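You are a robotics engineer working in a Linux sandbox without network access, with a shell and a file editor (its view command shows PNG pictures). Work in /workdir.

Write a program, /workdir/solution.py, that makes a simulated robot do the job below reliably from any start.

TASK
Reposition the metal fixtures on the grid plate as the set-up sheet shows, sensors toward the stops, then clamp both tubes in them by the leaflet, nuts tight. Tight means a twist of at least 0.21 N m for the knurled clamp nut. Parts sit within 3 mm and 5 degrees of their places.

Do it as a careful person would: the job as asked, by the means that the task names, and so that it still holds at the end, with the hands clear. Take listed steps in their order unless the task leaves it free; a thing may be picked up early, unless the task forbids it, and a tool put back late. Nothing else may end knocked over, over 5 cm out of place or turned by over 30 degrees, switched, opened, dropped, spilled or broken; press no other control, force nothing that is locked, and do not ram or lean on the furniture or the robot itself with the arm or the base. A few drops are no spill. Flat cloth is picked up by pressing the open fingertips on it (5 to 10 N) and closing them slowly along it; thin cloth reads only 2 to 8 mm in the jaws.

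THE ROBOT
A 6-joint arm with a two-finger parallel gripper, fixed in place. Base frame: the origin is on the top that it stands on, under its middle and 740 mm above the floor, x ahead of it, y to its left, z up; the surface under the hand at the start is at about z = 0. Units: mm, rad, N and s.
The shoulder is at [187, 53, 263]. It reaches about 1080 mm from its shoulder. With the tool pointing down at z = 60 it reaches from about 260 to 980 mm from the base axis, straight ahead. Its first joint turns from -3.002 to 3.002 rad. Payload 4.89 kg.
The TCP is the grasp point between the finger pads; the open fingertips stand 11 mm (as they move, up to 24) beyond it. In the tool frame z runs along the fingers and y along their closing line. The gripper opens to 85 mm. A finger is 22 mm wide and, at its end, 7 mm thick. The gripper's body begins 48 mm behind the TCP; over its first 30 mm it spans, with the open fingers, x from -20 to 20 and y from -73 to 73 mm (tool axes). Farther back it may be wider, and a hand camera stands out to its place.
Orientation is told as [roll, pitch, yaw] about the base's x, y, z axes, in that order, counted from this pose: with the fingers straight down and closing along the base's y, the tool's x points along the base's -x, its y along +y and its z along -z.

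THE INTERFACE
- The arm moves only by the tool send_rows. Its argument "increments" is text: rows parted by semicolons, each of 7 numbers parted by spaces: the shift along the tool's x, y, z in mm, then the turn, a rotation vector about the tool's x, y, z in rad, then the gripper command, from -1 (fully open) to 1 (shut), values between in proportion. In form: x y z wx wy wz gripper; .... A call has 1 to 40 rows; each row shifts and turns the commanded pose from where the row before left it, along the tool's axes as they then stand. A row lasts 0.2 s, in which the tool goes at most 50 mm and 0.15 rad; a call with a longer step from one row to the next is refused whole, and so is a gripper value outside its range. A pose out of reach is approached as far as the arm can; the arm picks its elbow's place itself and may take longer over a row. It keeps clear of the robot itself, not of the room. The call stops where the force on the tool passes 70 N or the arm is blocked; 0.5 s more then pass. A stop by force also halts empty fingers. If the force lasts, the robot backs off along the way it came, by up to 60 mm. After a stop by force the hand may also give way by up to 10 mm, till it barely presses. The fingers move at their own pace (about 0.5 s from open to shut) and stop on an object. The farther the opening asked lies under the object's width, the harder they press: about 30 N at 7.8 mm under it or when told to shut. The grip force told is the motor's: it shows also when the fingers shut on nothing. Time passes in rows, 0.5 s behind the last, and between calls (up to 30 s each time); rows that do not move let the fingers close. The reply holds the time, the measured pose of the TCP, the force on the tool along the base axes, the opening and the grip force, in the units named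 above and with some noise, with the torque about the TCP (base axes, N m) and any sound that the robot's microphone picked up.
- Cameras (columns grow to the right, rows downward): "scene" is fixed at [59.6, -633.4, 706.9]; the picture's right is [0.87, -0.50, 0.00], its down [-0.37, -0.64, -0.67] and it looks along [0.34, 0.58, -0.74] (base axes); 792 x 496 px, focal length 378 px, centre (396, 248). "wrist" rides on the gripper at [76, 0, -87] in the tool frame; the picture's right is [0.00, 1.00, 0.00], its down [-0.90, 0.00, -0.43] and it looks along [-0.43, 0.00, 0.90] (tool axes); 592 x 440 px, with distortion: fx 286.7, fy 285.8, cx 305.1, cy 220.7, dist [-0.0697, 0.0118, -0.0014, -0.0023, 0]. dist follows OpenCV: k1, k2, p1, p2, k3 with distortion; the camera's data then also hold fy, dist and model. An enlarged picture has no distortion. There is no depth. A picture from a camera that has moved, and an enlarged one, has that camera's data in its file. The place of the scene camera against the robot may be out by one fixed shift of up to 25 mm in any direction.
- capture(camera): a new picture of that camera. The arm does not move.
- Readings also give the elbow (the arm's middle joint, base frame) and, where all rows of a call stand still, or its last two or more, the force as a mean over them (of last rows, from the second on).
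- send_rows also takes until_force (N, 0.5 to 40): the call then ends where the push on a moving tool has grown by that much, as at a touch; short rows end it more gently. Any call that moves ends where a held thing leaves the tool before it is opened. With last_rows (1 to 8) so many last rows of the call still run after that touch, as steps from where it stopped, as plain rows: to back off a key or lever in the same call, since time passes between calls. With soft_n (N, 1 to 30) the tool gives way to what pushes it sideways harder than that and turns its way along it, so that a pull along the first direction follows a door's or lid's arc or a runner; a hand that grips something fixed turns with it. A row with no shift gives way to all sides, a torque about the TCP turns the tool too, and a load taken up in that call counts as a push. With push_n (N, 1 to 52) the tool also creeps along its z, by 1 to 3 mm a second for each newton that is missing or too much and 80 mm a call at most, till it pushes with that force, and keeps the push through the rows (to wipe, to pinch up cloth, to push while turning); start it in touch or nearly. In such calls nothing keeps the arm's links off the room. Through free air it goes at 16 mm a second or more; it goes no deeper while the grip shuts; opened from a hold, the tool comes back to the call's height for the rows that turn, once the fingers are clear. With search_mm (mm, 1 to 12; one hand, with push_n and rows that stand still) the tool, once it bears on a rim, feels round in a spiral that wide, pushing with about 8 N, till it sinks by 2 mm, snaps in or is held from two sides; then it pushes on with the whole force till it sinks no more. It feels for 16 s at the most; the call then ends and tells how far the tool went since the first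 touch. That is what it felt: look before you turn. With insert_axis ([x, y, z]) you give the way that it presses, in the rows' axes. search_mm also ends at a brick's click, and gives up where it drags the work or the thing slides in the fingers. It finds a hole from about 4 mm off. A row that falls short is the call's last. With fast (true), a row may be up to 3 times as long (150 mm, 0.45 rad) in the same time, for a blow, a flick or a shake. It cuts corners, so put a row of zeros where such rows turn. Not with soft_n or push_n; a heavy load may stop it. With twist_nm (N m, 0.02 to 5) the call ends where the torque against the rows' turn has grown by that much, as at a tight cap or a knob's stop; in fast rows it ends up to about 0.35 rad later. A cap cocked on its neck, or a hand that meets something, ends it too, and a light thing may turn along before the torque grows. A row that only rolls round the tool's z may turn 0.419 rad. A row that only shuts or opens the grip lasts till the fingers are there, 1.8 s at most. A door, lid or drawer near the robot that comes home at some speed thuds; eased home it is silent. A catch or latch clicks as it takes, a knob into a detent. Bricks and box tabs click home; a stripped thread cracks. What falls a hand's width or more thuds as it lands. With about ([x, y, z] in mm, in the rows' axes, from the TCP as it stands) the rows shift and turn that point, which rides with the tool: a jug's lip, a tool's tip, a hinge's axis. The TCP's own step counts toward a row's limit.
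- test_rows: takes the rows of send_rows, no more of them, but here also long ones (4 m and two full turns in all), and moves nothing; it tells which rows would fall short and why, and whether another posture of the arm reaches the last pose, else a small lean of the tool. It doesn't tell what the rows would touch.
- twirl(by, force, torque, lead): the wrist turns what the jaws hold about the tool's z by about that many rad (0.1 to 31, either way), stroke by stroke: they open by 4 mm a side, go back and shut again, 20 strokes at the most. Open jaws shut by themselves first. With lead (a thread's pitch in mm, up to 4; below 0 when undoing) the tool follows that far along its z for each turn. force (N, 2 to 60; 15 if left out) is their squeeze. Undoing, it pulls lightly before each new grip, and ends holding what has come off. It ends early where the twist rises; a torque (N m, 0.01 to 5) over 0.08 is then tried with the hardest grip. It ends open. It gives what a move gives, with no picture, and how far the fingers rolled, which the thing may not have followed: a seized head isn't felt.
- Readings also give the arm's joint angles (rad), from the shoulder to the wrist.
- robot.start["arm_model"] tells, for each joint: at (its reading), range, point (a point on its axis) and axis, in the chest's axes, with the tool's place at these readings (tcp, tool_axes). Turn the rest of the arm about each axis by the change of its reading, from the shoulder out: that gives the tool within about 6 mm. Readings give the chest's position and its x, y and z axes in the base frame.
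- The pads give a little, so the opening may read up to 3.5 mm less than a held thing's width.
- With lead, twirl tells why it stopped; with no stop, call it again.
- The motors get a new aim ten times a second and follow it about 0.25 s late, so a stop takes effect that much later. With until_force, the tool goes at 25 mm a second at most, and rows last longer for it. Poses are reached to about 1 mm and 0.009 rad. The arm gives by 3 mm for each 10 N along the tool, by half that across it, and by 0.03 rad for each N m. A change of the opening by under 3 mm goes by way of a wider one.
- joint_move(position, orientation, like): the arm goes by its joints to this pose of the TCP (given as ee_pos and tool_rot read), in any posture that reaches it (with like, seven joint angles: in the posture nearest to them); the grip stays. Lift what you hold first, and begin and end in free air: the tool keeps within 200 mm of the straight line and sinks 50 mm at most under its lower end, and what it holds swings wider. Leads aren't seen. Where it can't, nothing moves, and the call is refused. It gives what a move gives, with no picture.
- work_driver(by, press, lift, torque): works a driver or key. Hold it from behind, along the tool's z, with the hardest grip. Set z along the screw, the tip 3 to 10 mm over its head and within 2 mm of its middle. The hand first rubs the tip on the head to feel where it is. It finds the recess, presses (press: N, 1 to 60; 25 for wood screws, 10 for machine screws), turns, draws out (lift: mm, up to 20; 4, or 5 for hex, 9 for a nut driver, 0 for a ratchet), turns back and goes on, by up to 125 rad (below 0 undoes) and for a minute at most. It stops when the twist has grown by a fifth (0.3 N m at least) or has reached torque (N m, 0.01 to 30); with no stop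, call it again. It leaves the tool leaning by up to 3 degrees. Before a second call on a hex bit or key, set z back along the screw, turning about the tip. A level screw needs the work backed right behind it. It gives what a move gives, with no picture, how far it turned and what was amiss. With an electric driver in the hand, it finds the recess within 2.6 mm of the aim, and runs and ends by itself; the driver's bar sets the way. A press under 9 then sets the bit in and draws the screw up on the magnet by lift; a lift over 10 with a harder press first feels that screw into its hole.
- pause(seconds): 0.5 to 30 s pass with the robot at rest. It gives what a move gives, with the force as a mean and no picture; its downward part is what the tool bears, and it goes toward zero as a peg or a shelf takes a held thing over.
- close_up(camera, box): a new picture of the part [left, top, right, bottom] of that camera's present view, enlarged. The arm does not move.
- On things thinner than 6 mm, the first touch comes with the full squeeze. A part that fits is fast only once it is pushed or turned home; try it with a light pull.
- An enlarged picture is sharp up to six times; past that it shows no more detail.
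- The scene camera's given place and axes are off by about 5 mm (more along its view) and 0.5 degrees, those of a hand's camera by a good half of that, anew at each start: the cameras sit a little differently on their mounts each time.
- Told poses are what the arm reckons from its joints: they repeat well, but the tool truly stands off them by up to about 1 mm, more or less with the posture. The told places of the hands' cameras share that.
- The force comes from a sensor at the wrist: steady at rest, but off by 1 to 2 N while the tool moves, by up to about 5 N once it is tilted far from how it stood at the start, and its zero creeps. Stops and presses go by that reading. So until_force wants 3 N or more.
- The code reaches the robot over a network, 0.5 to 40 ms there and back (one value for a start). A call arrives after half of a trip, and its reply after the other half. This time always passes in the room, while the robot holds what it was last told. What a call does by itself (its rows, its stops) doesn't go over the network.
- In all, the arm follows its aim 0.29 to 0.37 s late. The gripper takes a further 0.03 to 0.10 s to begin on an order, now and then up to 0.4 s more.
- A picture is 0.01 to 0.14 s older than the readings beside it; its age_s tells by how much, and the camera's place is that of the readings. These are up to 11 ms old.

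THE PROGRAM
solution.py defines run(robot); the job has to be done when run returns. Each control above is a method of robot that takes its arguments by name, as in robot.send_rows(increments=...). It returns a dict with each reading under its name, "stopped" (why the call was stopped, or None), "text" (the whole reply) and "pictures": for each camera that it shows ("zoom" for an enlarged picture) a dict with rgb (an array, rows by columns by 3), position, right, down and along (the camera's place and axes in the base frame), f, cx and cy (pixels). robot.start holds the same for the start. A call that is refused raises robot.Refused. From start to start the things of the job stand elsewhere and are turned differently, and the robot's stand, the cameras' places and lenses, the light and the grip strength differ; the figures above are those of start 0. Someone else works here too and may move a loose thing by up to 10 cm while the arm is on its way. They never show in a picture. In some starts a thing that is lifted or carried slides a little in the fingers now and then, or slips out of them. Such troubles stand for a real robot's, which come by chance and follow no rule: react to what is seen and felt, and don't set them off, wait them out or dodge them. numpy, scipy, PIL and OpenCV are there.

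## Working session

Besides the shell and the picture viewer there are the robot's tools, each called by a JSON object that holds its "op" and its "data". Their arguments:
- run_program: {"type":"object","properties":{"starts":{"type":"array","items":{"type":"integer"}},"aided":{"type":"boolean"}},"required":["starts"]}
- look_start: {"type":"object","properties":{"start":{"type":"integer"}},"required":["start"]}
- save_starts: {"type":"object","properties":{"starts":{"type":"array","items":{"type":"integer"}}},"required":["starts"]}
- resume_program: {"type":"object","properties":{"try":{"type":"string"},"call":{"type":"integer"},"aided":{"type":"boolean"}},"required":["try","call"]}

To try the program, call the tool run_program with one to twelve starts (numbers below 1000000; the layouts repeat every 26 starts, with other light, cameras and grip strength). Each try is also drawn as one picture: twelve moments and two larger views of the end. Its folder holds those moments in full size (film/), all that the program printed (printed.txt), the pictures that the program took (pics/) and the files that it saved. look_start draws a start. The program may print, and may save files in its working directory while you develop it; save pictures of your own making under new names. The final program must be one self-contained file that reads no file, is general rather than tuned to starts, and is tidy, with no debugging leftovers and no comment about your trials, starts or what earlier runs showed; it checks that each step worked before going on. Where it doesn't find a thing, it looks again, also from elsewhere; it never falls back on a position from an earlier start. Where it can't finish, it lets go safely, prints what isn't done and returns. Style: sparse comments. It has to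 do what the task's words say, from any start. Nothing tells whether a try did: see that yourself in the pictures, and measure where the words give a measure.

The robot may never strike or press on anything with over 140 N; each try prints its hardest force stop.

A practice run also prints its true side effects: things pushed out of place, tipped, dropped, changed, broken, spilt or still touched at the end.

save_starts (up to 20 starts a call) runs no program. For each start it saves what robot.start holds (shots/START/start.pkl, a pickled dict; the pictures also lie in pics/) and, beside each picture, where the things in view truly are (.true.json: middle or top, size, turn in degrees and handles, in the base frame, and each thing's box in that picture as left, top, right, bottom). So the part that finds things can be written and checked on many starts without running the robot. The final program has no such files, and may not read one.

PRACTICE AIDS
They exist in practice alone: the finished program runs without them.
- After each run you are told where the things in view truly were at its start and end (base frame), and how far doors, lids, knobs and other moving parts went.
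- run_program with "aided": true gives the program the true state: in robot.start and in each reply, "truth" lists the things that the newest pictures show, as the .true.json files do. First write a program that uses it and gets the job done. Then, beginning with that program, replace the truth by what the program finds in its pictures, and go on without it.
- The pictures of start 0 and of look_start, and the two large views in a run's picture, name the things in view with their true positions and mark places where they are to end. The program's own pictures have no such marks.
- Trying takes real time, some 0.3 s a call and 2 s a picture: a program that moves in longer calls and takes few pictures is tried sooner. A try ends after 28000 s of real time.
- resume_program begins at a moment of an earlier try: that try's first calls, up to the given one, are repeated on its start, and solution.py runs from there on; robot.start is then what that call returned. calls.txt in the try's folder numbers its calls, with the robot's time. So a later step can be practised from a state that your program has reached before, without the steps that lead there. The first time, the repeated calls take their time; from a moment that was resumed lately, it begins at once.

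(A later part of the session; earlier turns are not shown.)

{"op": "run_program", "data": {"starts": [0,2,3,4,9,10,12,16,20,24], "aided": true}}

```text
start 0: the program ran to its end; ended at 1229 s after 619 calls; force stops 1, the hardest at 70 N; side effects: none; picture: runs/021_start0/film.png
truly, at the start (base frame, mm): vee fixture middle [385.0, 4.0, 30.0], turned -135.0 degrees; vee fixture middle [640.0, -251.0, 30.0], turned -135.0 degrees; vee fixture middle [442.0, 60.0, 30.0], turned -135.0 degrees; vee fixture middle [696.0, -194.0, 30.0], turned -135.0 degrees; end stop middle [615.0, 41.0, 10.0], turned -17.0 degrees; end stop middle [725.0, -166.0, 43.0], turned -135.0 degrees; sensor post middle [301.0, -118.0, 38.0], turned 14.0 degrees; sensor post middle [701.0, -369.0, 38.0], turned -54.0 degrees; cut tube middle [277.0, 168.0, 31.0], turned 45.0 degrees; cut tube middle [317.0, 136.0, 31.0], turned 45.0 degrees; clamp strap middle [801.0, -260.0, 10.0], turned 114.0 degrees; thick washer middle [752.0, -403.0, 4.0], turned 40.0 degrees; clamp strap middle [917.0, -318.0, 10.0], turned 29.0 degrees; thick washer middle [596.0, -506.0, 4.0], turned -12.0 degrees; knurled clamp nut middle [505.0, -421.0, 10.0], turned -144.0 degrees; knurled clamp nut middle [463.0, -478.0, 10.0], turned -22.0 degrees
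truly, at the end (base frame, mm): vee fixture middle [442.0, -82.0, 30.0], turned -45.0 degrees; vee fixture middle [555.0, -195.0, 30.0], turned -45.0 degrees; vee fixture middle [498.0, -25.0, 30.0], turned -45.0 degrees; vee fixture middle [612.0, -138.0, 30.0], turned -45.0 degrees; end stop middle [470.0, 4.0, 43.0], turned 135.0 degrees; end stop middle [414.0, -53.0, 43.0], turned -45.0 degrees; sensor post middle [580.0, -219.0, 43.0], turned -45.0 degrees; sensor post middle [636.0, -163.0, 43.0], turned -45.0 degrees; cut tube middle [539.0, -86.0, 62.0], turned -56.0 degrees; cut tube middle [582.0, -97.0, 64.0], turned -50.0 degrees; clamp strap middle [801.0, -260.0, 10.0], turned 114.0 degrees; thick washer middle [752.0, -403.0, 4.0], turned 40.0 degrees; clamp strap middle [917.0, -318.0, 10.0], turned 29.0 degrees; thick washer middle [596.0, -506.0, 4.0], turned -12.0 degrees; knurled clamp nut middle [505.0, -421.0, 10.0], turned -144.0 degrees; knurled clamp nut middle [463.0, -478.0, 10.0], turned -22.0 degrees
vee: dropped on purpose
vee: a move was stopped
stop: dropped on purpose
tube: dropped on purpose
tube: it doesn't go in
tube: dropped on purpose
tube: it doesn't go in
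tube: it doesn't go in
tube: it doesn't go in
tube: dropped on purpose
tube: dropped on purpose
tube: it is not seen where it should be
tube: it is not seen where it should be
tube: it has shifted in the fingers
tube: dropped on purpose
tube: it has turned in the fingers
tube: dropped on purpose
Stopped: a tube could not be put in its place. Not done: tube 1, tube 2, strap 1, strap 2, washer 1, washer 2, nut 1, nut 2

start 2: the program ran to its end; ended at 1407 s after 627 calls; force stops 0; side effects: none; picture: runs/021_start2/film.png
truly, at the start (base frame, mm): vee fixture middle [385.0, -67.0, 30.0], turned -135.0 degrees; vee fixture middle [640.0, -322.0, 30.0], turned -135.0 degrees; vee fixture middle [442.0, -11.0, 30.0], turned -135.0 degrees; vee fixture middle [697.0, -265.0, 30.0], turned -135.0 degrees; end stop middle [551.0, 30.0, 10.0], turned -135.0 degrees; end stop middle [725.0, -237.0, 43.0], turned -135.0 degrees; sensor post middle [393.0, -299.0, 38.0], turned -148.0 degrees; sensor post middle [660.0, -658.0, 38.0], turned -176.0 degrees; cut tube middle [277.0, 98.0, 31.0], turned 45.0 degrees; cut tube middle [387.0, 31.0, 19.0], turned 46.0 degrees; clamp strap middle [773.0, -314.0, 10.0], turned 137.0 degrees; thick washer middle [702.0, -534.0, 4.0], turned -129.0 degrees; clamp strap middle [827.0, -398.0, 10.0], turned 56.0 degrees; thick washer middle [570.0, -546.0, 4.0], turned 133.0 degrees; knurled clamp nut middle [607.0, -476.0, 10.0], turned -52.0 degrees; knurled clamp nut middle [755.0, -449.0, 10.0], turned 16.0 degrees
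truly, at the end (base frame, mm): vee fixture middle [442.0, -152.0, 30.0], turned -45.0 degrees; vee fixture middle [555.0, -265.0, 30.0], turned -45.0 degrees; vee fixture middle [499.0, -95.0, 30.0], turned -45.0 degrees; vee fixture middle [612.0, -209.0, 30.0], turned 135.0 degrees; end stop middle [470.0, -67.0, 43.0], turned -45.0 degrees; end stop middle [414.0, -124.0, 43.0], turned 135.0 degrees; sensor post middle [636.0, -233.0, 43.0], turned -45.0 degrees; sensor post middle [580.0, -290.0, 43.0], turned -45.0 degrees; cut tube middle [493.0, -203.0, 55.0], turned -45.0 degrees; cut tube middle [549.0, -146.0, 55.0], turned -45.0 degrees; clamp strap middle [498.0, -152.0, 70.0], turned 135.0 degrees; thick washer middle [556.0, -208.0, 84.0], turned -114.0 degrees; clamp strap middle [556.0, -209.0, 70.0], turned 135.0 degrees; thick washer middle [499.0, -152.0, 84.0], turned 167.0 degrees; knurled clamp nut middle [499.0, -152.0, 98.0], turned -136.0 degrees; knurled clamp nut middle [555.0, -209.0, 98.0], turned -64.0 degrees
vee: dropped on purpose
stop: dropped on purpose
stop: dropped on purpose
stop: dropped on purpose
stop: dropped on purpose
stop: dropped on purpose
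sensor: dropped on purpose
sensor: dropped on purpose
tube: dropped on purpose
tube: dropped on purpose
tube: dropped on purpose
washer: it slipped out

start 3: the program ran to its end; ended at 1008 s after 371 calls; force stops 0; side effects: none; picture: runs/021_start3/film.png
truly, at the start (base frame, mm): vee fixture middle [421.0, -32.0, 30.0], turned -135.0 degrees; vee fixture middle [675.0, -286.0, 30.0], turned -135.0 degrees; vee fixture middle [537.0, 92.0, 25.0], turned 23.0 degrees; vee fixture middle [732.0, -230.0, 30.0], turned -135.0 degrees; end stop middle [506.0, 53.0, 43.0], turned -135.0 degrees; end stop middle [760.0, -202.0, 43.0], turned -135.0 degrees; sensor post middle [474.0, -363.0, 38.0], turned -9.0 degrees; sensor post middle [825.0, -537.0, 38.0], turned 130.0 degrees; cut tube middle [313.0, 133.0, 31.0], turned 45.0 degrees; cut tube middle [353.0, 101.0, 31.0], turned 45.0 degrees; clamp strap middle [838.0, -312.0, 10.0], turned -40.0 degrees; thick washer middle [563.0, -458.0, 4.0], turned 122.0 degrees; clamp strap middle [938.0, -400.0, 10.0], turned 91.0 degrees; thick washer middle [757.0, -429.0, 4.0], turned 155.0 degrees; knurled clamp nut middle [570.0, -400.0, 10.0], turned 41.0 degrees; knurled clamp nut middle [581.0, -511.0, 10.0], turned 140.0 degrees
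truly, at the end (base frame, mm): vee fixture middle [478.0, -117.0, 30.0], turned -45.0 degrees; vee fixture middle [591.0, -230.0, 30.0], turned -45.0 degrees; vee fixture middle [534.0, -60.0, 30.0], turned 135.0 degrees; vee fixture middle [647.0, -173.0, 30.0], turned -45.0 degrees; end stop middle [505.0, -32.0, 43.0], turned -45.0 degrees; end stop middle [449.0, -89.0, 43.0], turned -45.0 degrees; sensor post middle [672.0, -198.0, 43.0], turned -45.0 degrees; sensor post middle [615.0, -254.0, 43.0], turned -45.0 degrees; cut tube middle [529.0, -168.0, 55.0], turned -45.0 degrees; cut tube middle [585.0, -111.0, 55.0], turned -45.0 degrees; clamp strap middle [533.0, -116.0, 70.0], turned -45.0 degrees; thick washer middle [534.0, -116.0, 84.0], turned 142.0 degrees; clamp strap middle [591.0, -174.0, 70.0], turned -45.0 degrees; thick washer middle [591.0, -173.0, 84.0], turned 168.0 degrees; knurled clamp nut middle [534.0, -117.0, 98.0], turned -28.0 degrees; knurled clamp nut middle [590.0, -173.0, 98.0], turned 79.0 degrees
vee: dropped on purpose
tube: dropped on purpose

start 4: the program ran to its end; ended at 772 s after 374 calls; force stops 0; side effects: none; picture: runs/021_start4/film.png
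truly, at the start (base frame, mm): vee fixture middle [385.0, 4.0, 30.0], turned -135.0 degrees; vee fixture middle [640.0, -251.0, 30.0], turned -135.0 degrees; vee fixture middle [442.0, 60.0, 30.0], turned -135.0 degrees; vee fixture middle [696.0, -194.0, 30.0], turned -135.0 degrees; end stop middle [470.0, 88.0, 43.0], turned -135.0 degrees; end stop middle [725.0, -166.0, 43.0], turned -135.0 degrees; sensor post middle [275.0, -220.0, 38.0], turned 150.0 degrees; sensor post middle [361.0, -185.0, 15.0], turned -1.0 degrees; cut tube middle [277.0, 168.0, 31.0], turned 45.0 degrees; cut tube middle [317.0, 136.0, 31.0], turned 45.0 degrees; clamp strap middle [793.0, -386.0, 10.0], turned -70.0 degrees; clamp strap middle [503.0, -385.0, 10.0], turned 77.0 degrees; thick washer middle [825.0, -230.0, 4.0], turned 83.0 degrees; knurled clamp nut middle [735.0, -304.0, 10.0], turned -84.0 degrees; knurled clamp nut middle [675.0, -410.0, 10.0], turned -151.0 degrees
truly, at the end (base frame, mm): vee fixture middle [442.0, -81.0, 30.0], turned -45.0 degrees; vee fixture middle [555.0, -195.0, 30.0], turned -45.0 degrees; vee fixture middle [499.0, -25.0, 30.0], turned -45.0 degrees; vee fixture middle [612.0, -138.0, 30.0], turned 135.0 degrees; end stop middle [470.0, 3.0, 43.0], turned -45.0 degrees; end stop middle [414.0, -53.0, 43.0], turned -45.0 degrees; sensor post middle [580.0, -219.0, 43.0], turned -45.0 degrees; sensor post middle [636.0, -163.0, 43.0], turned -45.0 degrees; cut tube middle [549.0, -75.0, 56.0], turned -45.0 degrees; cut tube middle [577.0, 89.0, 13.0], turned -46.0 degrees; clamp strap middle [793.0, -386.0, 10.0], turned -70.0 degrees; thick washer middle [745.0, -118.0, 4.0], turned -92.0 degrees; clamp strap middle [503.0, -385.0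, 10.0], turned 77.0 degrees; thick washer middle [825.0, -230.0, 4.0], turned 83.0 degrees; knurled clamp nut middle [735.0, -304.0, 10.0], turned -84.0 degrees; knurled clamp nut middle [675.0, -410.0, 10.0], turned -151.0 degrees
vee: dropped on purpose
vee: dropped on purpose
tube: dropped on purpose
tube: dropped on purpose
tube: dropped on purpose
tube: it is not seen where it should be
tube: it is not seen where it should be
tube: it is not seen where it should be
Stopped: a tube is not found. Not done: tube 2, strap 1, strap 2, washer 1, washer 2, nut 1, nut 2

start 9: the program ran to its end; ended at 1283 s after 538 calls; force stops 0; side effects: none; picture: runs/021_start9/film.png
truly, at the start (base frame, mm): vee fixture middle [385.0, 4.0, 30.0], turned -135.0 degrees; vee fixture middle [640.0, -251.0, 30.0], turned -135.0 degrees; vee fixture middle [442.0, 60.0, 30.0], turned -135.0 degrees; vee fixture middle [696.0, -194.0, 30.0], turned -135.0 degrees; end stop middle [470.0, 88.0, 43.0], turned -135.0 degrees; end stop middle [725.0, -166.0, 43.0], turned -135.0 degrees; sensor post middle [459.0, -269.0, 15.0], turned 120.0 degrees; sensor post middle [352.0, -207.0, 38.0], turned -33.0 degrees; cut tube middle [277.0, 168.0, 31.0], turned 45.0 degrees; cut tube middle [317.0, 136.0, 31.0], turned 45.0 degrees; clamp strap middle [517.0, -405.0, 10.0], turned -111.0 degrees; thick washer middle [418.0, -234.0, 4.0], turned -89.0 degrees; clamp strap middle [776.0, -345.0, 10.0], turned 166.0 degrees; thick washer middle [871.0, -293.0, 4.0], turned 128.0 degrees; knurled clamp nut middle [688.0, -407.0, 10.0], turned 146.0 degrees; knurled clamp nut middle [642.0, -486.0, 10.0], turned -151.0 degrees
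truly, at the end (base frame, mm): vee fixture middle [442.0, -81.0, 30.0], turned -45.0 degrees; vee fixture middle [555.0, -195.0, 30.0], turned -45.0 degrees; vee fixture middle [498.0, -25.0, 30.0], turned 135.0 degrees; vee fixture middle [612.0, -138.0, 30.0], turned 135.0 degrees; end stop middle [470.0, 3.0, 43.0], turned -45.0 degrees; end stop middle [414.0, -53.0, 43.0], turned -45.0 degrees; sensor post middle [636.0, -163.0, 43.0], turned -45.0 degrees; sensor post middle [580.0, -219.0, 43.0], turned -45.0 degrees; cut tube middle [666.0, -607.0, 13.0], turned 135.0 degrees; cut tube middle [550.0, -76.0, 56.0], turned 135.0 degrees; clamp strap middle [517.0, -405.0, 10.0], turned -111.0 degrees; thick washer middle [406.0, -325.0, 4.0], turned -53.0 degrees; clamp strap middle [776.0, -345.0, 10.0], turned 166.0 degrees; thick washer middle [871.0, -293.0, 4.0], turned 128.0 degrees; knurled clamp nut middle [688.0, -407.0, 10.0], turned 146.0 degrees; knurled clamp nut middle [642.0, -486.0, 10.0], turned -151.0 degrees
stop: dropped on purpose
stop: it slipped out
stop: it is not seen where it should be
tube: dropped on purpose
tube: dropped on purpose
tube: it is not seen where it should be
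tube: it is not seen where it should be
tube: dropped on purpose
tube: it is not seen where it should be
tube: it is not seen where it should be
tube: it is not seen where it should be
tube: it is not seen where it should be
tube: dropped on purpose
tube: it is not seen where it should be
tube: the fingers met something
tube: dropped on purpose
tube: it doesn't go in
Stopped: a tube could not be put in its place. Not done: tube 1, tube 2, strap 1, strap 2, washer 1, washer 2, nut 1, nut 2

start 10: the program ran to its end; ended at 906 s after 323 calls; force stops 0; side effects: none; picture: runs/021_start10/film.png
truly, at the start (base frame, mm): vee fixture middle [421.0, -32.0, 30.0], turned -135.0 degrees; vee fixture middle [675.0, -286.0, 30.0], turned -135.0 degrees; vee fixture middle [477.0, 25.0, 30.0], turned -135.0 degrees; vee fixture middle [732.0, -230.0, 30.0], turned -135.0 degrees; end stop middle [506.0, 53.0, 43.0], turned -135.0 degrees; end stop middle [760.0, -202.0, 43.0], turned -135.0 degrees; sensor post middle [301.0, -224.0, 38.0], turned 21.0 degrees; sensor post middle [473.0, -304.0, 38.0], turned -176.0 degrees; cut tube middle [239.0, 202.0, 15.0], turned -62.0 degrees; cut tube middle [353.0, 101.0, 31.0], turned 45.0 degrees; clamp strap middle [808.0, -359.0, 10.0], turned -48.0 degrees; thick washer middle [701.0, -464.0, 4.0], turned 175.0 degrees; clamp strap middle [682.0, -415.0, 10.0], turned 140.0 degrees; thick washer middle [956.0, -384.0, 4.0], turned 25.0 degrees; knurled clamp nut middle [572.0, -484.0, 10.0], turned 171.0 degrees; knurled clamp nut middle [653.0, -553.0, 10.0], turned -166.0 degrees
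truly, at the end (base frame, mm): vee fixture middle [477.0, -117.0, 30.0], turned -45.0 degrees; vee fixture middle [591.0, -230.0, 30.0], turned -45.0 degrees; vee fixture middle [534.0, -60.0, 30.0], turned 135.0 degrees; vee fixture middle [647.0, -173.0, 30.0], turned 135.0 degrees; end stop middle [505.0, -32.0, 43.0], turned -45.0 degrees; end stop middle [449.0, -88.0, 43.0], turned -45.0 degrees; sensor post middle [615.0, -255.0, 43.0], turned -45.0 degrees; sensor post middle [672.0, -198.0, 43.0], turned -45.0 degrees; cut tube middle [528.0, -167.0, 55.0], turned -45.0 degrees; cut tube middle [585.0, -111.0, 55.0], turned -45.0 degrees; clamp strap middle [591.0, -173.0, 70.0], turned -45.0 degrees; clamp strap middle [534.0, -116.0, 70.0], turned -45.0 degrees; thick washer middle [591.0, -173.0, 84.0], turned 28.0 degrees; knurled clamp nut middle [534.0, -117.0, 98.0], turned 103.0 degrees; knurled clamp nut middle [590.0, -173.0, 98.0], turned 117.0 degrees; leaflet middle [927.0, -112.0, 133.0], turned -46.0 degrees
sensor: dropped on purpose
washer: dropped on purpose

start 12: the program ran to its end; ended at 1213 s after 649 calls; force stops 0; side effects: fx nut on the floor; picture: runs/021_start12/film.png
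truly, at the start (base frame, mm): vee fixture middle [275.0, -270.0, 30.0], turned -180.0 degrees; vee fixture middle [275.0, -630.0, 30.0], turned -180.0 degrees; vee fixture middle [355.0, -270.0, 30.0], turned -180.0 degrees; vee fixture middle [355.0, -630.0, 30.0], turned -180.0 degrees; end stop middle [461.0, -291.0, 10.0], turned -1.0 degrees; end stop middle [395.0, -630.0, 43.0], turned -180.0 degrees; sensor post middle [148.0, -318.0, 38.0], turned 3.0 degrees; sensor post middle [67.0, -441.0, 38.0], turned -55.0 degrees; cut tube middle [315.0, -77.0, 31.0], turned 0.0 degrees; cut tube middle [340.0, -181.0, 12.0], turned -166.0 degrees; clamp strap middle [320.0, -753.0, 10.0], turned 69.0 degrees; thick washer middle [131.0, -575.0, 4.0], turned -75.0 degrees; clamp strap middle [379.0, -859.0, 10.0], turned -145.0 degrees; thick washer middle [97.0, -712.0, 4.0], turned 79.0 degrees; knurled clamp nut middle [212.0, -740.0, 10.0], turned -32.0 degrees; knurled clamp nut middle [34.0, -720.0, 10.0], turned 36.0 degrees
truly, at the end (base frame, mm): vee fixture middle [255.0, -370.0, 30.0], turned -90.0 degrees; vee fixture middle [255.0, -530.0, 30.0], turned -90.0 degrees; vee fixture middle [335.0, -370.0, 30.0], turned -90.0 degrees; vee fixture middle [335.0, -530.0, 30.0], turned 90.0 degrees; end stop middle [335.0, -330.0, 43.0], turned 90.0 degrees; end stop middle [255.0, -330.0, 43.0], turned -90.0 degrees; sensor post middle [255.0, -565.0, 43.0], turned -90.0 degrees; sensor post middle [335.0, -565.0, 43.0], turned -90.0 degrees; cut tube middle [255.0, -442.0, 56.0], turned -90.0 degrees; cut tube middle [335.0, -441.0, 56.0], turned 90.0 degrees; clamp strap middle [295.0, -409.0, 70.0], turned 90.0 degrees; thick washer middle [295.0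, -410.0, 84.0], turned -57.0 degrees; clamp strap middle [295.0, -490.0, 70.0], turned 90.0 degrees; thick washer middle [97.0, -712.0, 4.0], turned 79.0 degrees; knurled clamp nut middle [34.0, -720.0, 10.0], turned 36.0 degrees; leaflet middle [579.0, -676.0, 133.0], turned -91.0 degrees
vee: dropped on purpose
stop: dropped on purpose
stop: dropped on purpose
stop: dropped on purpose
tube: dropped on purpose
tube: it has turned in the fingers
strap: dropped on purpose
strap: dropped on purpose
washer: dropped on purpose
washer: it is not seen where it should be
washer: it is not seen where it should be
washer: it is not seen where it should be
washer: it is not seen where it should be
washer: it is not seen where it should be
washer: it is not seen where it should be
washer: it is not seen where it should be
washer: it is not seen where it should be
washer: it is not seen where it should be
washer: it is not seen where it should be
washer: the grip missed
washer: it is not seen where it should be
washer: it is not seen where it should be
Stopped: a washer could not be put in its place. Not done: washer 1, washer 2, nut 1, nut 2

start 16: the program ran to its end; ended at 1349 s after 583 calls; force stops 0; side effects: none; picture: runs/021_start16/film.png
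truly, at the start (base frame, mm): vee fixture middle [385.0, 4.0, 30.0], turned -135.0 degrees; vee fixture middle [640.0, -251.0, 30.0], turned -135.0 degrees; vee fixture middle [442.0, 60.0, 30.0], turned -135.0 degrees; vee fixture middle [697.0, -194.0, 30.0], turned -135.0 degrees; end stop middle [532.0, 120.0, 10.0], turned 44.0 degrees; end stop middle [725.0, -166.0, 43.0], turned -135.0 degrees; sensor post middle [353.0, 92.0, 38.0], turned 162.0 degrees; sensor post middle [432.0, -283.0, 38.0], turned 168.0 degrees; cut tube middle [277.0, 168.0, 31.0], turned 45.0 degrees; cut tube middle [317.0, 136.0, 31.0], turned 45.0 degrees; clamp strap middle [774.0, -303.0, 10.0], turned 151.0 degrees; thick washer middle [874.0, -406.0, 4.0], turned -157.0 degrees; clamp strap middle [802.0, -398.0, 10.0], turned -44.0 degrees; thick washer middle [694.0, -437.0, 4.0], turned 112.0 degrees; knurled clamp nut middle [672.0, -531.0, 10.0], turned 74.0 degrees; knurled clamp nut middle [726.0, -483.0, 10.0], turned 67.0 degrees
truly, at the end (base frame, mm): vee fixture middle [442.0, -81.0, 30.0], turned -45.0 degrees; vee fixture middle [555.0, -194.0, 30.0], turned -45.0 degrees; vee fixture middle [498.0, -25.0, 30.0], turned -45.0 degrees; vee fixture middle [611.0, -138.0, 30.0], turned 135.0 degrees; end stop middle [414.0, -53.0, 43.0], turned 135.0 degrees; end stop middle [470.0, 4.0, 43.0], turned -45.0 degrees; sensor post middle [636.0, -163.0, 43.0], turned -45.0 degrees; sensor post middle [580.0, -219.0, 43.0], turned -45.0 degrees; cut tube middle [493.0, -132.0, 55.0], turned -45.0 degrees; cut tube middle [549.0, -76.0, 55.0], turned 135.0 degrees; clamp strap middle [499.0, -82.0, 70.0], turned -45.0 degrees; thick washer middle [555.0, -138.0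, 84.0], turned -156.0 degrees; clamp strap middle [555.0, -138.0, 70.0], turned -45.0 degrees; knurled clamp nut middle [555.0, -138.0, 98.0], turned 56.0 degrees; knurled clamp nut middle [499.0, -81.0, 98.0], turned 11.0 degrees; leaflet middle [873.0, -110.0, 133.0], turned -44.0 degrees
stop: dropped on purpose
stop: dropped on purpose
sensor: dropped on purpose
sensor: dropped on purpose
sensor: dropped on purpose
tube: dropped on purpose
strap: dropped on purpose
strap: the grip missed
washer: it is not seen where it should be
nut: dropped on purpose
nut: dropped on purpose

start 20: the program ran to its end; ended at 1365 s after 524 calls; force stops 0; side effects: none; picture: runs/021_start20/film.png
truly, at the start (base frame, mm): vee fixture middle [385.0, 4.0, 30.0], turned -135.0 degrees; vee fixture middle [640.0, -251.0, 30.0], turned -135.0 degrees; vee fixture middle [442.0, 60.0, 30.0], turned -135.0 degrees; vee fixture middle [696.0, -194.0, 30.0], turned -135.0 degrees; end stop middle [470.0, 88.0, 43.0], turned -135.0 degrees; end stop middle [725.0, -166.0, 43.0], turned -135.0 degrees; sensor post middle [342.0, 61.0, 38.0], turned 139.0 degrees; sensor post middle [389.0, -177.0, 38.0], turned -156.0 degrees; cut tube middle [214.0, 238.0, 15.0], turned 107.0 degrees; cut tube middle [317.0, 136.0, 31.0], turned 45.0 degrees; clamp strap middle [469.0, -351.0, 10.0], turned 100.0 degrees; thick washer middle [832.0, -402.0, 4.0], turned -51.0 degrees; clamp strap middle [815.0, -303.0, 10.0], turned -83.0 degrees; thick washer middle [614.0, -450.0, 4.0], turned -49.0 degrees; knurled clamp nut middle [564.0, -417.0, 10.0], turned -6.0 degrees; knurled clamp nut middle [658.0, -540.0, 10.0], turned -162.0 degrees
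truly, at the end (base frame, mm): vee fixture middle [442.0, -81.0, 30.0], turned -45.0 degrees; vee fixture middle [555.0, -194.0, 30.0], turned -45.0 degrees; vee fixture middle [498.0, -25.0, 30.0], turned 135.0 degrees; vee fixture middle [612.0, -138.0, 30.0], turned 135.0 degrees; end stop middle [470.0, 3.0, 43.0], turned -45.0 degrees; end stop middle [414.0, -53.0, 43.0], turned -45.0 degrees; sensor post middle [580.0, -219.0, 43.0], turned -45.0 degrees; sensor post middle [636.0, -163.0, 43.0], turned -45.0 degrees; cut tube middle [492.0, -132.0, 55.0], turned -45.0 degrees; cut tube middle [549.0, -75.0, 55.0], turned -45.0 degrees; clamp strap middle [498.0, -81.0, 70.0], turned 135.0 degrees; thick washer middle [555.0, -138.0, 84.0], turned -50.0 degrees; clamp strap middle [555.0, -138.0, 70.0], turned -45.0 degrees; thick washer middle [499.0, -81.0, 84.0], turned -34.0 degrees; knurled clamp nut middle [499.0, -81.0, 98.0], turned -85.0 degrees; knurled clamp nut middle [555.0, -138.0, 98.0], turned 110.0 degrees
vee: dropped on purpose
sensor: dropped on purpose
sensor: it has to be laid down elsewhere for a proper grip
sensor: the grip missed
sensor: the fingers met something
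sensor: the fingers met something
sensor: the grip missed
tube: dropped on purpose
strap: dropped on purpose

start 24: the program ran to its end; ended at 1352 s after 545 calls; force stops 0; side effects: none; picture: runs/021_start24/film.png
truly, at the start (base frame, mm): vee fixture middle [421.0, -32.0, 30.0], turned -135.0 degrees; vee fixture middle [675.0, -286.0, 30.0], turned -135.0 degrees; vee fixture middle [477.0, 25.0, 30.0], turned -135.0 degrees; vee fixture middle [732.0, -230.0, 30.0], turned -135.0 degrees; end stop middle [506.0, 53.0, 43.0], turned -135.0 degrees; end stop middle [760.0, -202.0, 43.0], turned -135.0 degrees; sensor post middle [425.0, -299.0, 38.0], turned -40.0 degrees; sensor post middle [547.0, -480.0, 38.0], turned 170.0 degrees; cut tube middle [227.0, 206.0, 15.0], turned 103.0 degrees; cut tube middle [353.0, 101.0, 31.0], turned 45.0 degrees; clamp strap middle [877.0, -480.0, 10.0], turned 96.0 degrees; thick washer middle [941.0, -390.0, 4.0], turned -92.0 degrees; clamp strap middle [868.0, -358.0, 10.0], turned -63.0 degrees; thick washer middle [509.0, -431.0, 4.0], turned -135.0 degrees; knurled clamp nut middle [769.0, -361.0, 10.0], turned 75.0 degrees; knurled clamp nut middle [654.0, -521.0, 10.0], turned -118.0 degrees
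truly, at the end (base frame, mm): vee fixture middle [477.0, -117.0, 30.0], turned -45.0 degrees; vee fixture middle [590.0, -230.0, 30.0], turned -45.0 degrees; vee fixture middle [534.0, -60.0, 30.0], turned -45.0 degrees; vee fixture middle [647.0, -173.0, 30.0], turned 135.0 degrees; end stop middle [505.0, -32.0, 43.0], turned -45.0 degrees; end stop middle [449.0, -88.0, 43.0], turned -45.0 degrees; sensor post middle [672.0, -198.0, 43.0], turned -45.0 degrees; sensor post middle [615.0, -255.0, 43.0], turned -45.0 degrees; cut tube middle [529.0, -168.0, 55.0], turned -45.0 degrees; cut tube middle [584.0, -110.0, 55.0], turned -45.0 degrees; clamp strap middle [590.0, -173.0, 70.0], turned 135.0 degrees; thick washer middle [591.0, -173.0, 84.0], turned -92.0 degrees; clamp strap middle [534.0, -116.0, 70.0], turned -45.0 degrees; knurled clamp nut middle [534.0, -117.0, 98.0], turned -30.0 degrees; knurled clamp nut middle [590.0, -173.0, 98.0], turned 150.0 degrees; leaflet middle [912.0, -113.0, 133.0], turned -44.0 degrees
vee: dropped on purpose
vee: dropped on purpose
vee: dropped on purpose
vee: it has shifted in the fingers
vee: it has shifted in the fingers
vee: it has shifted in the fingers
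vee: it has shifted in the fingers
vee: dropped on purpose
vee: dropped on purpose
vee: it is not seen where it should be
sensor: dropped on purpose
```

```bash
cd /workdir; for s in 4 9; do echo "== $s"; awk '/===== tube/{f=1} f' runs/021_start$s/log.txt | grep "MISHAP\|blocked\|passed its limit\|INJECT\|found\|measure\|=====\|moved\|plan" | cut -c1-150; done
```

```text
== 4
  270 ===== tube [-9.  40.  55.7] from [-322.    26.2   30.5] t 290.4
  271 plan w 25 cost 0.06 tilts 7.5 7.5 True True
  273 measure tube [42] 1.39 [ 0.27 -0.07  0.09] [ 0.09 -0.09 -0.01]
  277 INJECT tube 8 18
  279 MISHAP dropped on purpose
  287 moved []
  293 found tube 1.54 [-215.53   70.53   31.35] [-0.01  0.    1.  ]
  293 ===== tube [-9.  40.  55.7] from [-215.53   70.53   30.5 ] t 320.7
  293 plan w 25 cost 0.06 tilts 7.5 7.5 True True
  297 measure tube [46] 1.6 [0.2  0.1  0.05] [ 0.01 -0.07 -0.04]
  301 INJECT tube 6 11
  303 MISHAP dropped on purpose
  311 moved []
  314 found tube 1.54 [-147.15  111.44   30.64] [-0. -0.  1.]
  314 ===== tube [-9.  40.  55.7] from [-147.15  111.44   30.5 ] t 353.3
  317 plan w 25 cost 0.21 tilts 16.73 7.5 True True
  322 measure tube [50] 1.62 [0.24 0.68 0.02] [0.   0.01 0.04]
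  327 INJECT tube 12 33
  332 MISHAP dropped on purpose
  341 moved []
  379 found tube 0.52 [-18.18 172.4   84.87] [-0.  0.  1.]
  379 ===== tube [-9.  40.  55.7] from [-18.18 172.4   84.87] t 389.0
  381 plan w 25 cost 0.21 tilts 16.64 7.5 True False
  390 measure tube [54] 0.33 [-1.01 -2.99 10.56] [ 1.68  1.67 -0.03]
  390 MISHAP it is not seen where it should be
  396 moved []
  420 found tube 0.56 [ -5.54 198.48  40.18] [-0.  0.  1.]
  420 ===== tube [-9.  40.  55.7] from [ -5.54 198.48  40.18] t 424.3
  422 plan w 25 cost 0.06 tilts 30.84 7.5 True False
  428 measure tube [58] 0.44 [-3.98  3.36  0.16] [-2.94 -2.51 -1.63]
  428 MISHAP it is not seen where it should be
  435 moved []
  485 found tube 0.59 [198.74 154.92  67.46] [-0.01  0.    1.  ]
  485 ===== tube [-9.  40.  55.7] from [198.74 154.92  67.46] t 452.0
  486 plan w 25 cost 0.06 tilts 6.94 7.5 True False
  492 measure tube [62] 0.07 [ 1.72 -0.95 -0.25] [-4.1  -1.14 -0.45]
  492 MISHAP it is not seen where it should be
  499 moved []
  530 found tube 0.29 [121.43 131.87  93.14] [-0.  0.  1.]
  552 moved []
  639 found tube 0.27 [-126.51  113.98   33.01] [-0.05  0.    1.  ]
  677 moved []
  739 found tube 0.44 [-22.89 179.05  75.5 ] [0.03 0.   1.  ]
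  739 ===== tube [-9.  40.  55.7] from [-373.03   20.09   30.5 ] t 586.2
  739 plan w 25 cost 0.06 tilts 15.0 15.0 True True
  750 measure tube [88] 1.32 [0.42 0.33 0.06] [ 0.05 -0.05  0.03]
  764 measure tube [90] 1.4 [ 0.6  -0.64  0.  ] [0.   0.   0.16]
  769 measure tube [91, 92] 1.34 [-0.48  0.02 -0.32] [-0.25 -0.25 -0.1 ]
  787 moved []
  826 found tube 0.49 [-294.41   84.06   89.82] [0.08 0.   1.  ]
  858 moved []
  914 found tube 0.39 [ 9.72 34.35 27.05] [-0.02 -0.    1.  ]
== 9
  467 ===== tube [-9.  40.  55.7] from [-321.74   26.36   30.5 ] t 444.9
  469 plan w 25 cost 0.06 tilts 7.5 7.5 True True
  472 measure tube [57] 1.42 [-0.54 -0.59  0.09] [ 0.09 -0.09 -0.11]
  475 INJECT tube 6 18
  477 MISHAP dropped on purpose
  486 moved [('washer', array([231.51,  87.55,  12.  ]))]
  490 found tube 1.4 [-284.44   52.03   13.09] [ 0. -0.  1.]
  505 found washer 0.76 [-224.2   102.39    7.98] [-0.    1.   -0.05]
  505 ===== tube [-9.  40.  55.7] from [-284.44   52.03   12.5 ] t 475.4
  505 plan w 25 cost 0.21 tilts 7.5 7.5 True True
  508 measure tube [61] 1.49 [ 0.06 -0.93  0.09] [ 0.09 -0.09 -0.02]
  512 INJECT tube 14 16
  516 MISHAP dropped on purpose
  523 moved []
  570 found tube 0.54 [111.11 170.5   30.33] [-0.06 -0.    1.  ]
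  570 ===== tube [-9.  40.  55.7] from [111.11 170.5   30.33] t 513.3
  637 measure tube [65, 66] 0.01 [ 0.17  1.81 -1.3 ] [-1.04 -0.83  0.78]
  637 MISHAP it is not seen where it should be
  644 moved []
  671 found tube 0.51 [  4.59 178.97  54.43] [0.01 0.   1.  ]
  671 ===== tube [-9.  40.  55.7] from [  4.59 178.97  54.43] t 556.7
  672 plan w 25 cost 0.36 tilts 0.52 0.0 True False
  680 measure tube [70] 0.39 [-4.57  5.75 -3.05] [-4.83 -5.42  0.46]
  680 MISHAP it is not seen where it should be
  687 moved []
  730 found tube 1.36 [-27.66  47.05  63.02] [-0.34 -0.02  0.94]
  730 ===== tube [-9.  40.  55.7] from [-27.66  47.05  63.02] t 586.9
  730 plan w 25 cost 0.06 tilts 12.67 7.5 True False
  737 measure tube [74] 1.28 [ 0.24  0.38 -0.3 ] [-0.62 -0.84 -0.03]
  739 measure tube [74, 75] 1.26 [ 0.23 -0.13  1.32] [0.42 0.58 0.  ]
  739 plan w 25 cost 0.06 tilts 12.34 7.5 True False
  741 measure tube [76] 1.26 [ 0.06 -0.07 -0.03] [0.05 0.04 0.05]
  745 INJECT tube 27 28
  750 MISHAP dropped on purpose
  758 moved []
  782 found tube 0.86 [-206.6   124.3    67.61] [0. 0. 1.]
  782 ===== tube [-9.  40.  55.7] from [-206.6   124.3    67.61] t 642.7
  783 plan w 25 cost 0.06 tilts 7.68 7.5 True False
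  788 measure tube [80] 0.12 [-3.18 -1.24  4.6 ] [-5.25 -4.69  0.44]
  788 MISHAP it is not seen where it should be
  797 moved []
  817 found tube 0.65 [-73.49 167.81  77.01] [-0.02  0.    1.  ]
  817 ===== tube [-9.  40.  55.7] from [-73.49 167.81  77.01] t 672.2
  819 plan w 25 cost 0.06 tilts 16.34 7.5 True False
  824 measure tube [84] 0.14 [ 1.5   1.63 -4.88] [-0.99 -0.89 -0.11]
  824 MISHAP it is not seen where it should be
  830 moved []
  852 found tube 0.77 [-29.69  28.76  30.87] [-0.07  0.    1.  ]
  852 ===== tube [-9.  40.  55.7] from [-29.69  28.76  30.87] t 702.4
  857 plan w 25 cost 0.51 tilts 11.12 15.0 False False
  863 measure tube [88] 0.3 [-2.73 -2.54 -1.39] [-1.24 -1.2   0.17]
  863 MISHAP it is not seen where it should be
  870 moved []
  898 found tube 0.65 [-262.19   25.91   46.67] [-0.38  0.02  0.92]
  898 ===== tube [-9.  40.  55.7] from [-262.19   25.91   46.67] t 733.9
  898 plan w 25 cost 0.06 tilts 7.6 15.0 True False
  906 measure tube [92] 0.11 [-3.84 -4.53 -1.83] [ 4.09 -0.41  2.14]
  906 MISHAP it is not seen where it should be
  912 moved []
  936 found tube 0.78 [-394.12   92.19   12.12] [ 0.05 -0.    1.  ]
  936 ===== tube [-9.  40.  55.7] from [-372.78   20.27   30.5 ] t 769.1
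  936 plan w 25 cost 0.06 tilts 15.0 15.0 True True
  944 measure tube [96] 1.32 [-0.58 -0.34  0.08] [ 0.06 -0.06 -0.19]
  948 INJECT tube 12 16
  951 MISHAP dropped on purpose
  958 moved []
  960 found tube 1.38 [-133.82  162.89   12.43] [ 0.01 -0.    1.  ]
  960 ===== tube [-9.  40.  55.7] from [-133.82  162.89   12.5 ] t 820.5
  971 measure tube [100, 101] 1.7 [-0.67 -0.33  0.08] [-0.16 -0.15 -0.14]
 1081 measure tube [102, 103] 1.79 [ 5.48  1.86 -0.27] [-0.08 -0.07  0.18]
 1166 measure tube [104, 105] 1.75 [ 7.1  -1.83 -0.57] [-0.04 -0.03  0.14]
 1259 measure tube [106, 107] 0.74 [ 3.23  2.37 -0.21] [0.04 0.04 0.02]
 1309 measure tube [108, 109] 0.62 [ 5.08  0.18 -0.45] [-0.01 -0.01  0.05]
 1337 measure tube [110, 111] 0.45 [ 3.03 -1.42 -0.44] [-0.02 -0.01  0.08]
 1337 MISHAP it is not seen where it should be
 1343 moved []
 1345 found tube 1.71 [-171.98  154.02   12.96] [ 0. -0.  1.]
 1345 ===== tube [-9.  40.  55.7] from [-171.98  154.02   12.5 ] t 1065.1
 1354 measure tube [115, 116] 1.76 [-0.58 -0.01 -0.03] [-0.13 -0.12  0.03]
 1383 measure tube [117, 118] 0.6 [ 2.29 -0.64 -0.15] [ 0.06  0.06 -0.01]
 1386 plan w 25 cost 1.01 tilts 16.73 7.5 False True
 1389 measure tube [119] 0.54 [ 2.14 -1.79  0.02] [-0.01 -0.01  0.04]
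 1391 MISHAP the fingers met something
 1397 moved []
 1399 found tube 1.7 [-180.64  155.03   13.18] [ 0. -0.  1.]
 1399 ===== tube [-9.  40.  55.7] from [-180.64  155.03   12.5 ] t 1131.1
 1412 measure tube [123, 124] 1.82 [-0.16  0.25  0.73] [0.05 0.05 0.04]
 1450 measure tube [125, 126] 0.64 [ 2.35 -0.52 -0.47] [ 0.1   0.09 -0.05]
 1460 plan w 25 cost 1.01 tilts 16.25 0.0 False True
 1464 measure tube [127] 0.6 [ 2.34 -2.33  0.03] [-0.02 -0.02  0.01]
 1468 INJECT tube 12 30
 1472 MISHAP dropped on purpose
 1479 moved []
 1480 found tube 1.54 [100.14 117.97  31.54] [-0.  0.  1.]
 1480 ===== tube [-9.  40.  55.7] from [100.14 117.97  30.5 ] t 1225.0
 1481 plan w 25 cost 0.21 tilts 7.5 7.5 True True
 1484 measure tube [131] 1.57 [ 0.51 -0.9   0.09] [0.07 0.06 0.02]
 1503 MISHAP it doesn't go in
```

```bash
cd /workdir && cat exp/notes.py && cat dev.py && cat exp/t28.py && ./py exp/notes.py 21_4 f51 f52 f53 f55
```

```text
from dev import *
import sys
G=lib(); globals().update(G)
def load_notes(n):
    f=open(run_dir(n)+'/notes.pkl','rb'); out=[]
    while True:
        try: out.append(pickle.load(f))
        except EOFError: return out
def crop(v,kind,poses,others=None,size=440,rad=None):
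    sh=SHAPES[kind]; m=apply(poses[0],sh.middle)
    u=v.project(m); r=(rad or max(sh.radius*1.2,25))*v.scale(m); h=size/2; z=h/r
    im=cv2.warpAffine(v.rgb[:,:,::-1],np.array([[z,0,h-z*u[0]],[0,z,h-z*u[1]]]),(size,size),flags=cv2.INTER_CUBIC)
    im=(255*(im/255.)**.7).astype(np.uint8)
    for T,c in zip(poses,((255,255,0),(255,0,255))):
        for p in (v.project(edge_points(sh,T,v.eye,None if others is None else join(others,v.hand))[0])-u)*z+h:
            if abs(p).max()<3000: cv2.circle(im,(int(p[0]*16),int(p[1]*16)),12,c,-1,cv2.LINE_AA,4)
    cv2.putText(im,str(v.n),(4,16),0,.55,(0,255,255),1)
    return im
if __name__=='__main__':
    ims=[]
    for a in sys.argv[1:]:
        if '_' in a: vs=load_views(a,View); N=load_notes(a); continue
        if a[0]=='f': ims.append(cv2.resize(vs[int(a[1:])].rgb[:,:,::-1],(440,327),interpolation=cv2.INTER_AREA)); continue
        n=[x for x in N if int(a) in x[0]][-1]
        ims.append(crop(vs[int(a)],n[1],n[2:4],n[4]))
    cv2.imwrite('tmp/a.png',grid(ims,min(4,len(ims))))
import glob, json, cv2, numpy as np, pickle, os
def lib(pat='src/*.py'):
    g={}
    for f in sorted(glob.glob('/workdir/'+pat)): exec(compile(open(f).read(),f,'exec'),g)
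    return g
def pic(f):
    d=json.load(open(f[:-4]+'.json')); d['rgb']=cv2.imread(f)[:,:,::-1].copy(); return d
def truth(s):
    T={}
    for c in ('scene','wrist'):
        for t in json.load(open(f'/workdir/shots/{s%26}/pics/000_{c}.true.json'))['things']: T[(t['name'],tuple(t['centre']))]=t
    return list(T.values())
np.set_printoptions(precision=2,suppress=True,linewidth=160)
def true_plate(s):
    s%=26
    p,a=((526.6,-109.4),-45)
    if s in(3,10,17,24): p=(562.0,-144.8)
    if s==2: p=(526.6,-180.1)
    if s in(5,6,7,12,19,21,22): p,a=(295,-450),-90
    if s==14: p,a=(245,-500),-90
    T=np.eye(4); T[:2,3]=p; a=np.radians(a); T[:2,:2]=[[np.cos(a),-np.sin(a)],[np.sin(a),np.cos(a)]]; return T
def grid(ims,cols):
    ims=list(ims); h=max(i.shape[0] for i in ims); w=max(i.shape[1] for i in ims)
    ims=[cv2.copyMakeBorder(np.ascontiguousarray(i),0,h-i.shape[0],0,w-i.shape[1],0) for i in ims]
    while len(ims)%cols: ims.append(np.zeros_like(ims[0]))
    return np.vstack([np.hstack(ims[i:i+cols]) for i in range(0,len(ims),cols)])
def run_dir(n):
    a=str(n).split('_'); return glob.glob(f'/workdir/runs/{int(a[0]):03d}_'+('start'+a[1] if len(a)>1 else '*'))[0]
def load_views(n,View):
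    f=open(run_dir(n)+'/views.pkl','rb'); out=[]
    while True:
        try: d=pickle.load(f)
        except EOFError: return out
        v=View.__new__(View); v.__dict__.update(d); v.rgb=cv2.imdecode(d['rgb'],1); v.n=len(out); out.append(v)
from exp.t24 import *
vs0,B=survey('19_24'); vs=load_views('19_24',View)
S=Scout.__new__(Scout); S.bench=B; G['trace']=print
sens=B.of_kind('sensor'); B.things=[t for t in B.things if t.kind not in FIXTURES]
for k in FIXTURES:
    for T in LAYOUT[k][:1 if k=='sensor' else 4]: t=Thing(k,B.plate@T); t.installed=True; B.things.append(t)
near=np.array([544,-479,20.]); t0=time.time()
gone=S.strike_off_moved(vs[35:38]); S.take_stock(vs[35:38],['sensor']+[t.kind for t in gone],gone,near,170); print(time.time()-t0)
S.strike_off_moved(vs[35:47])
```

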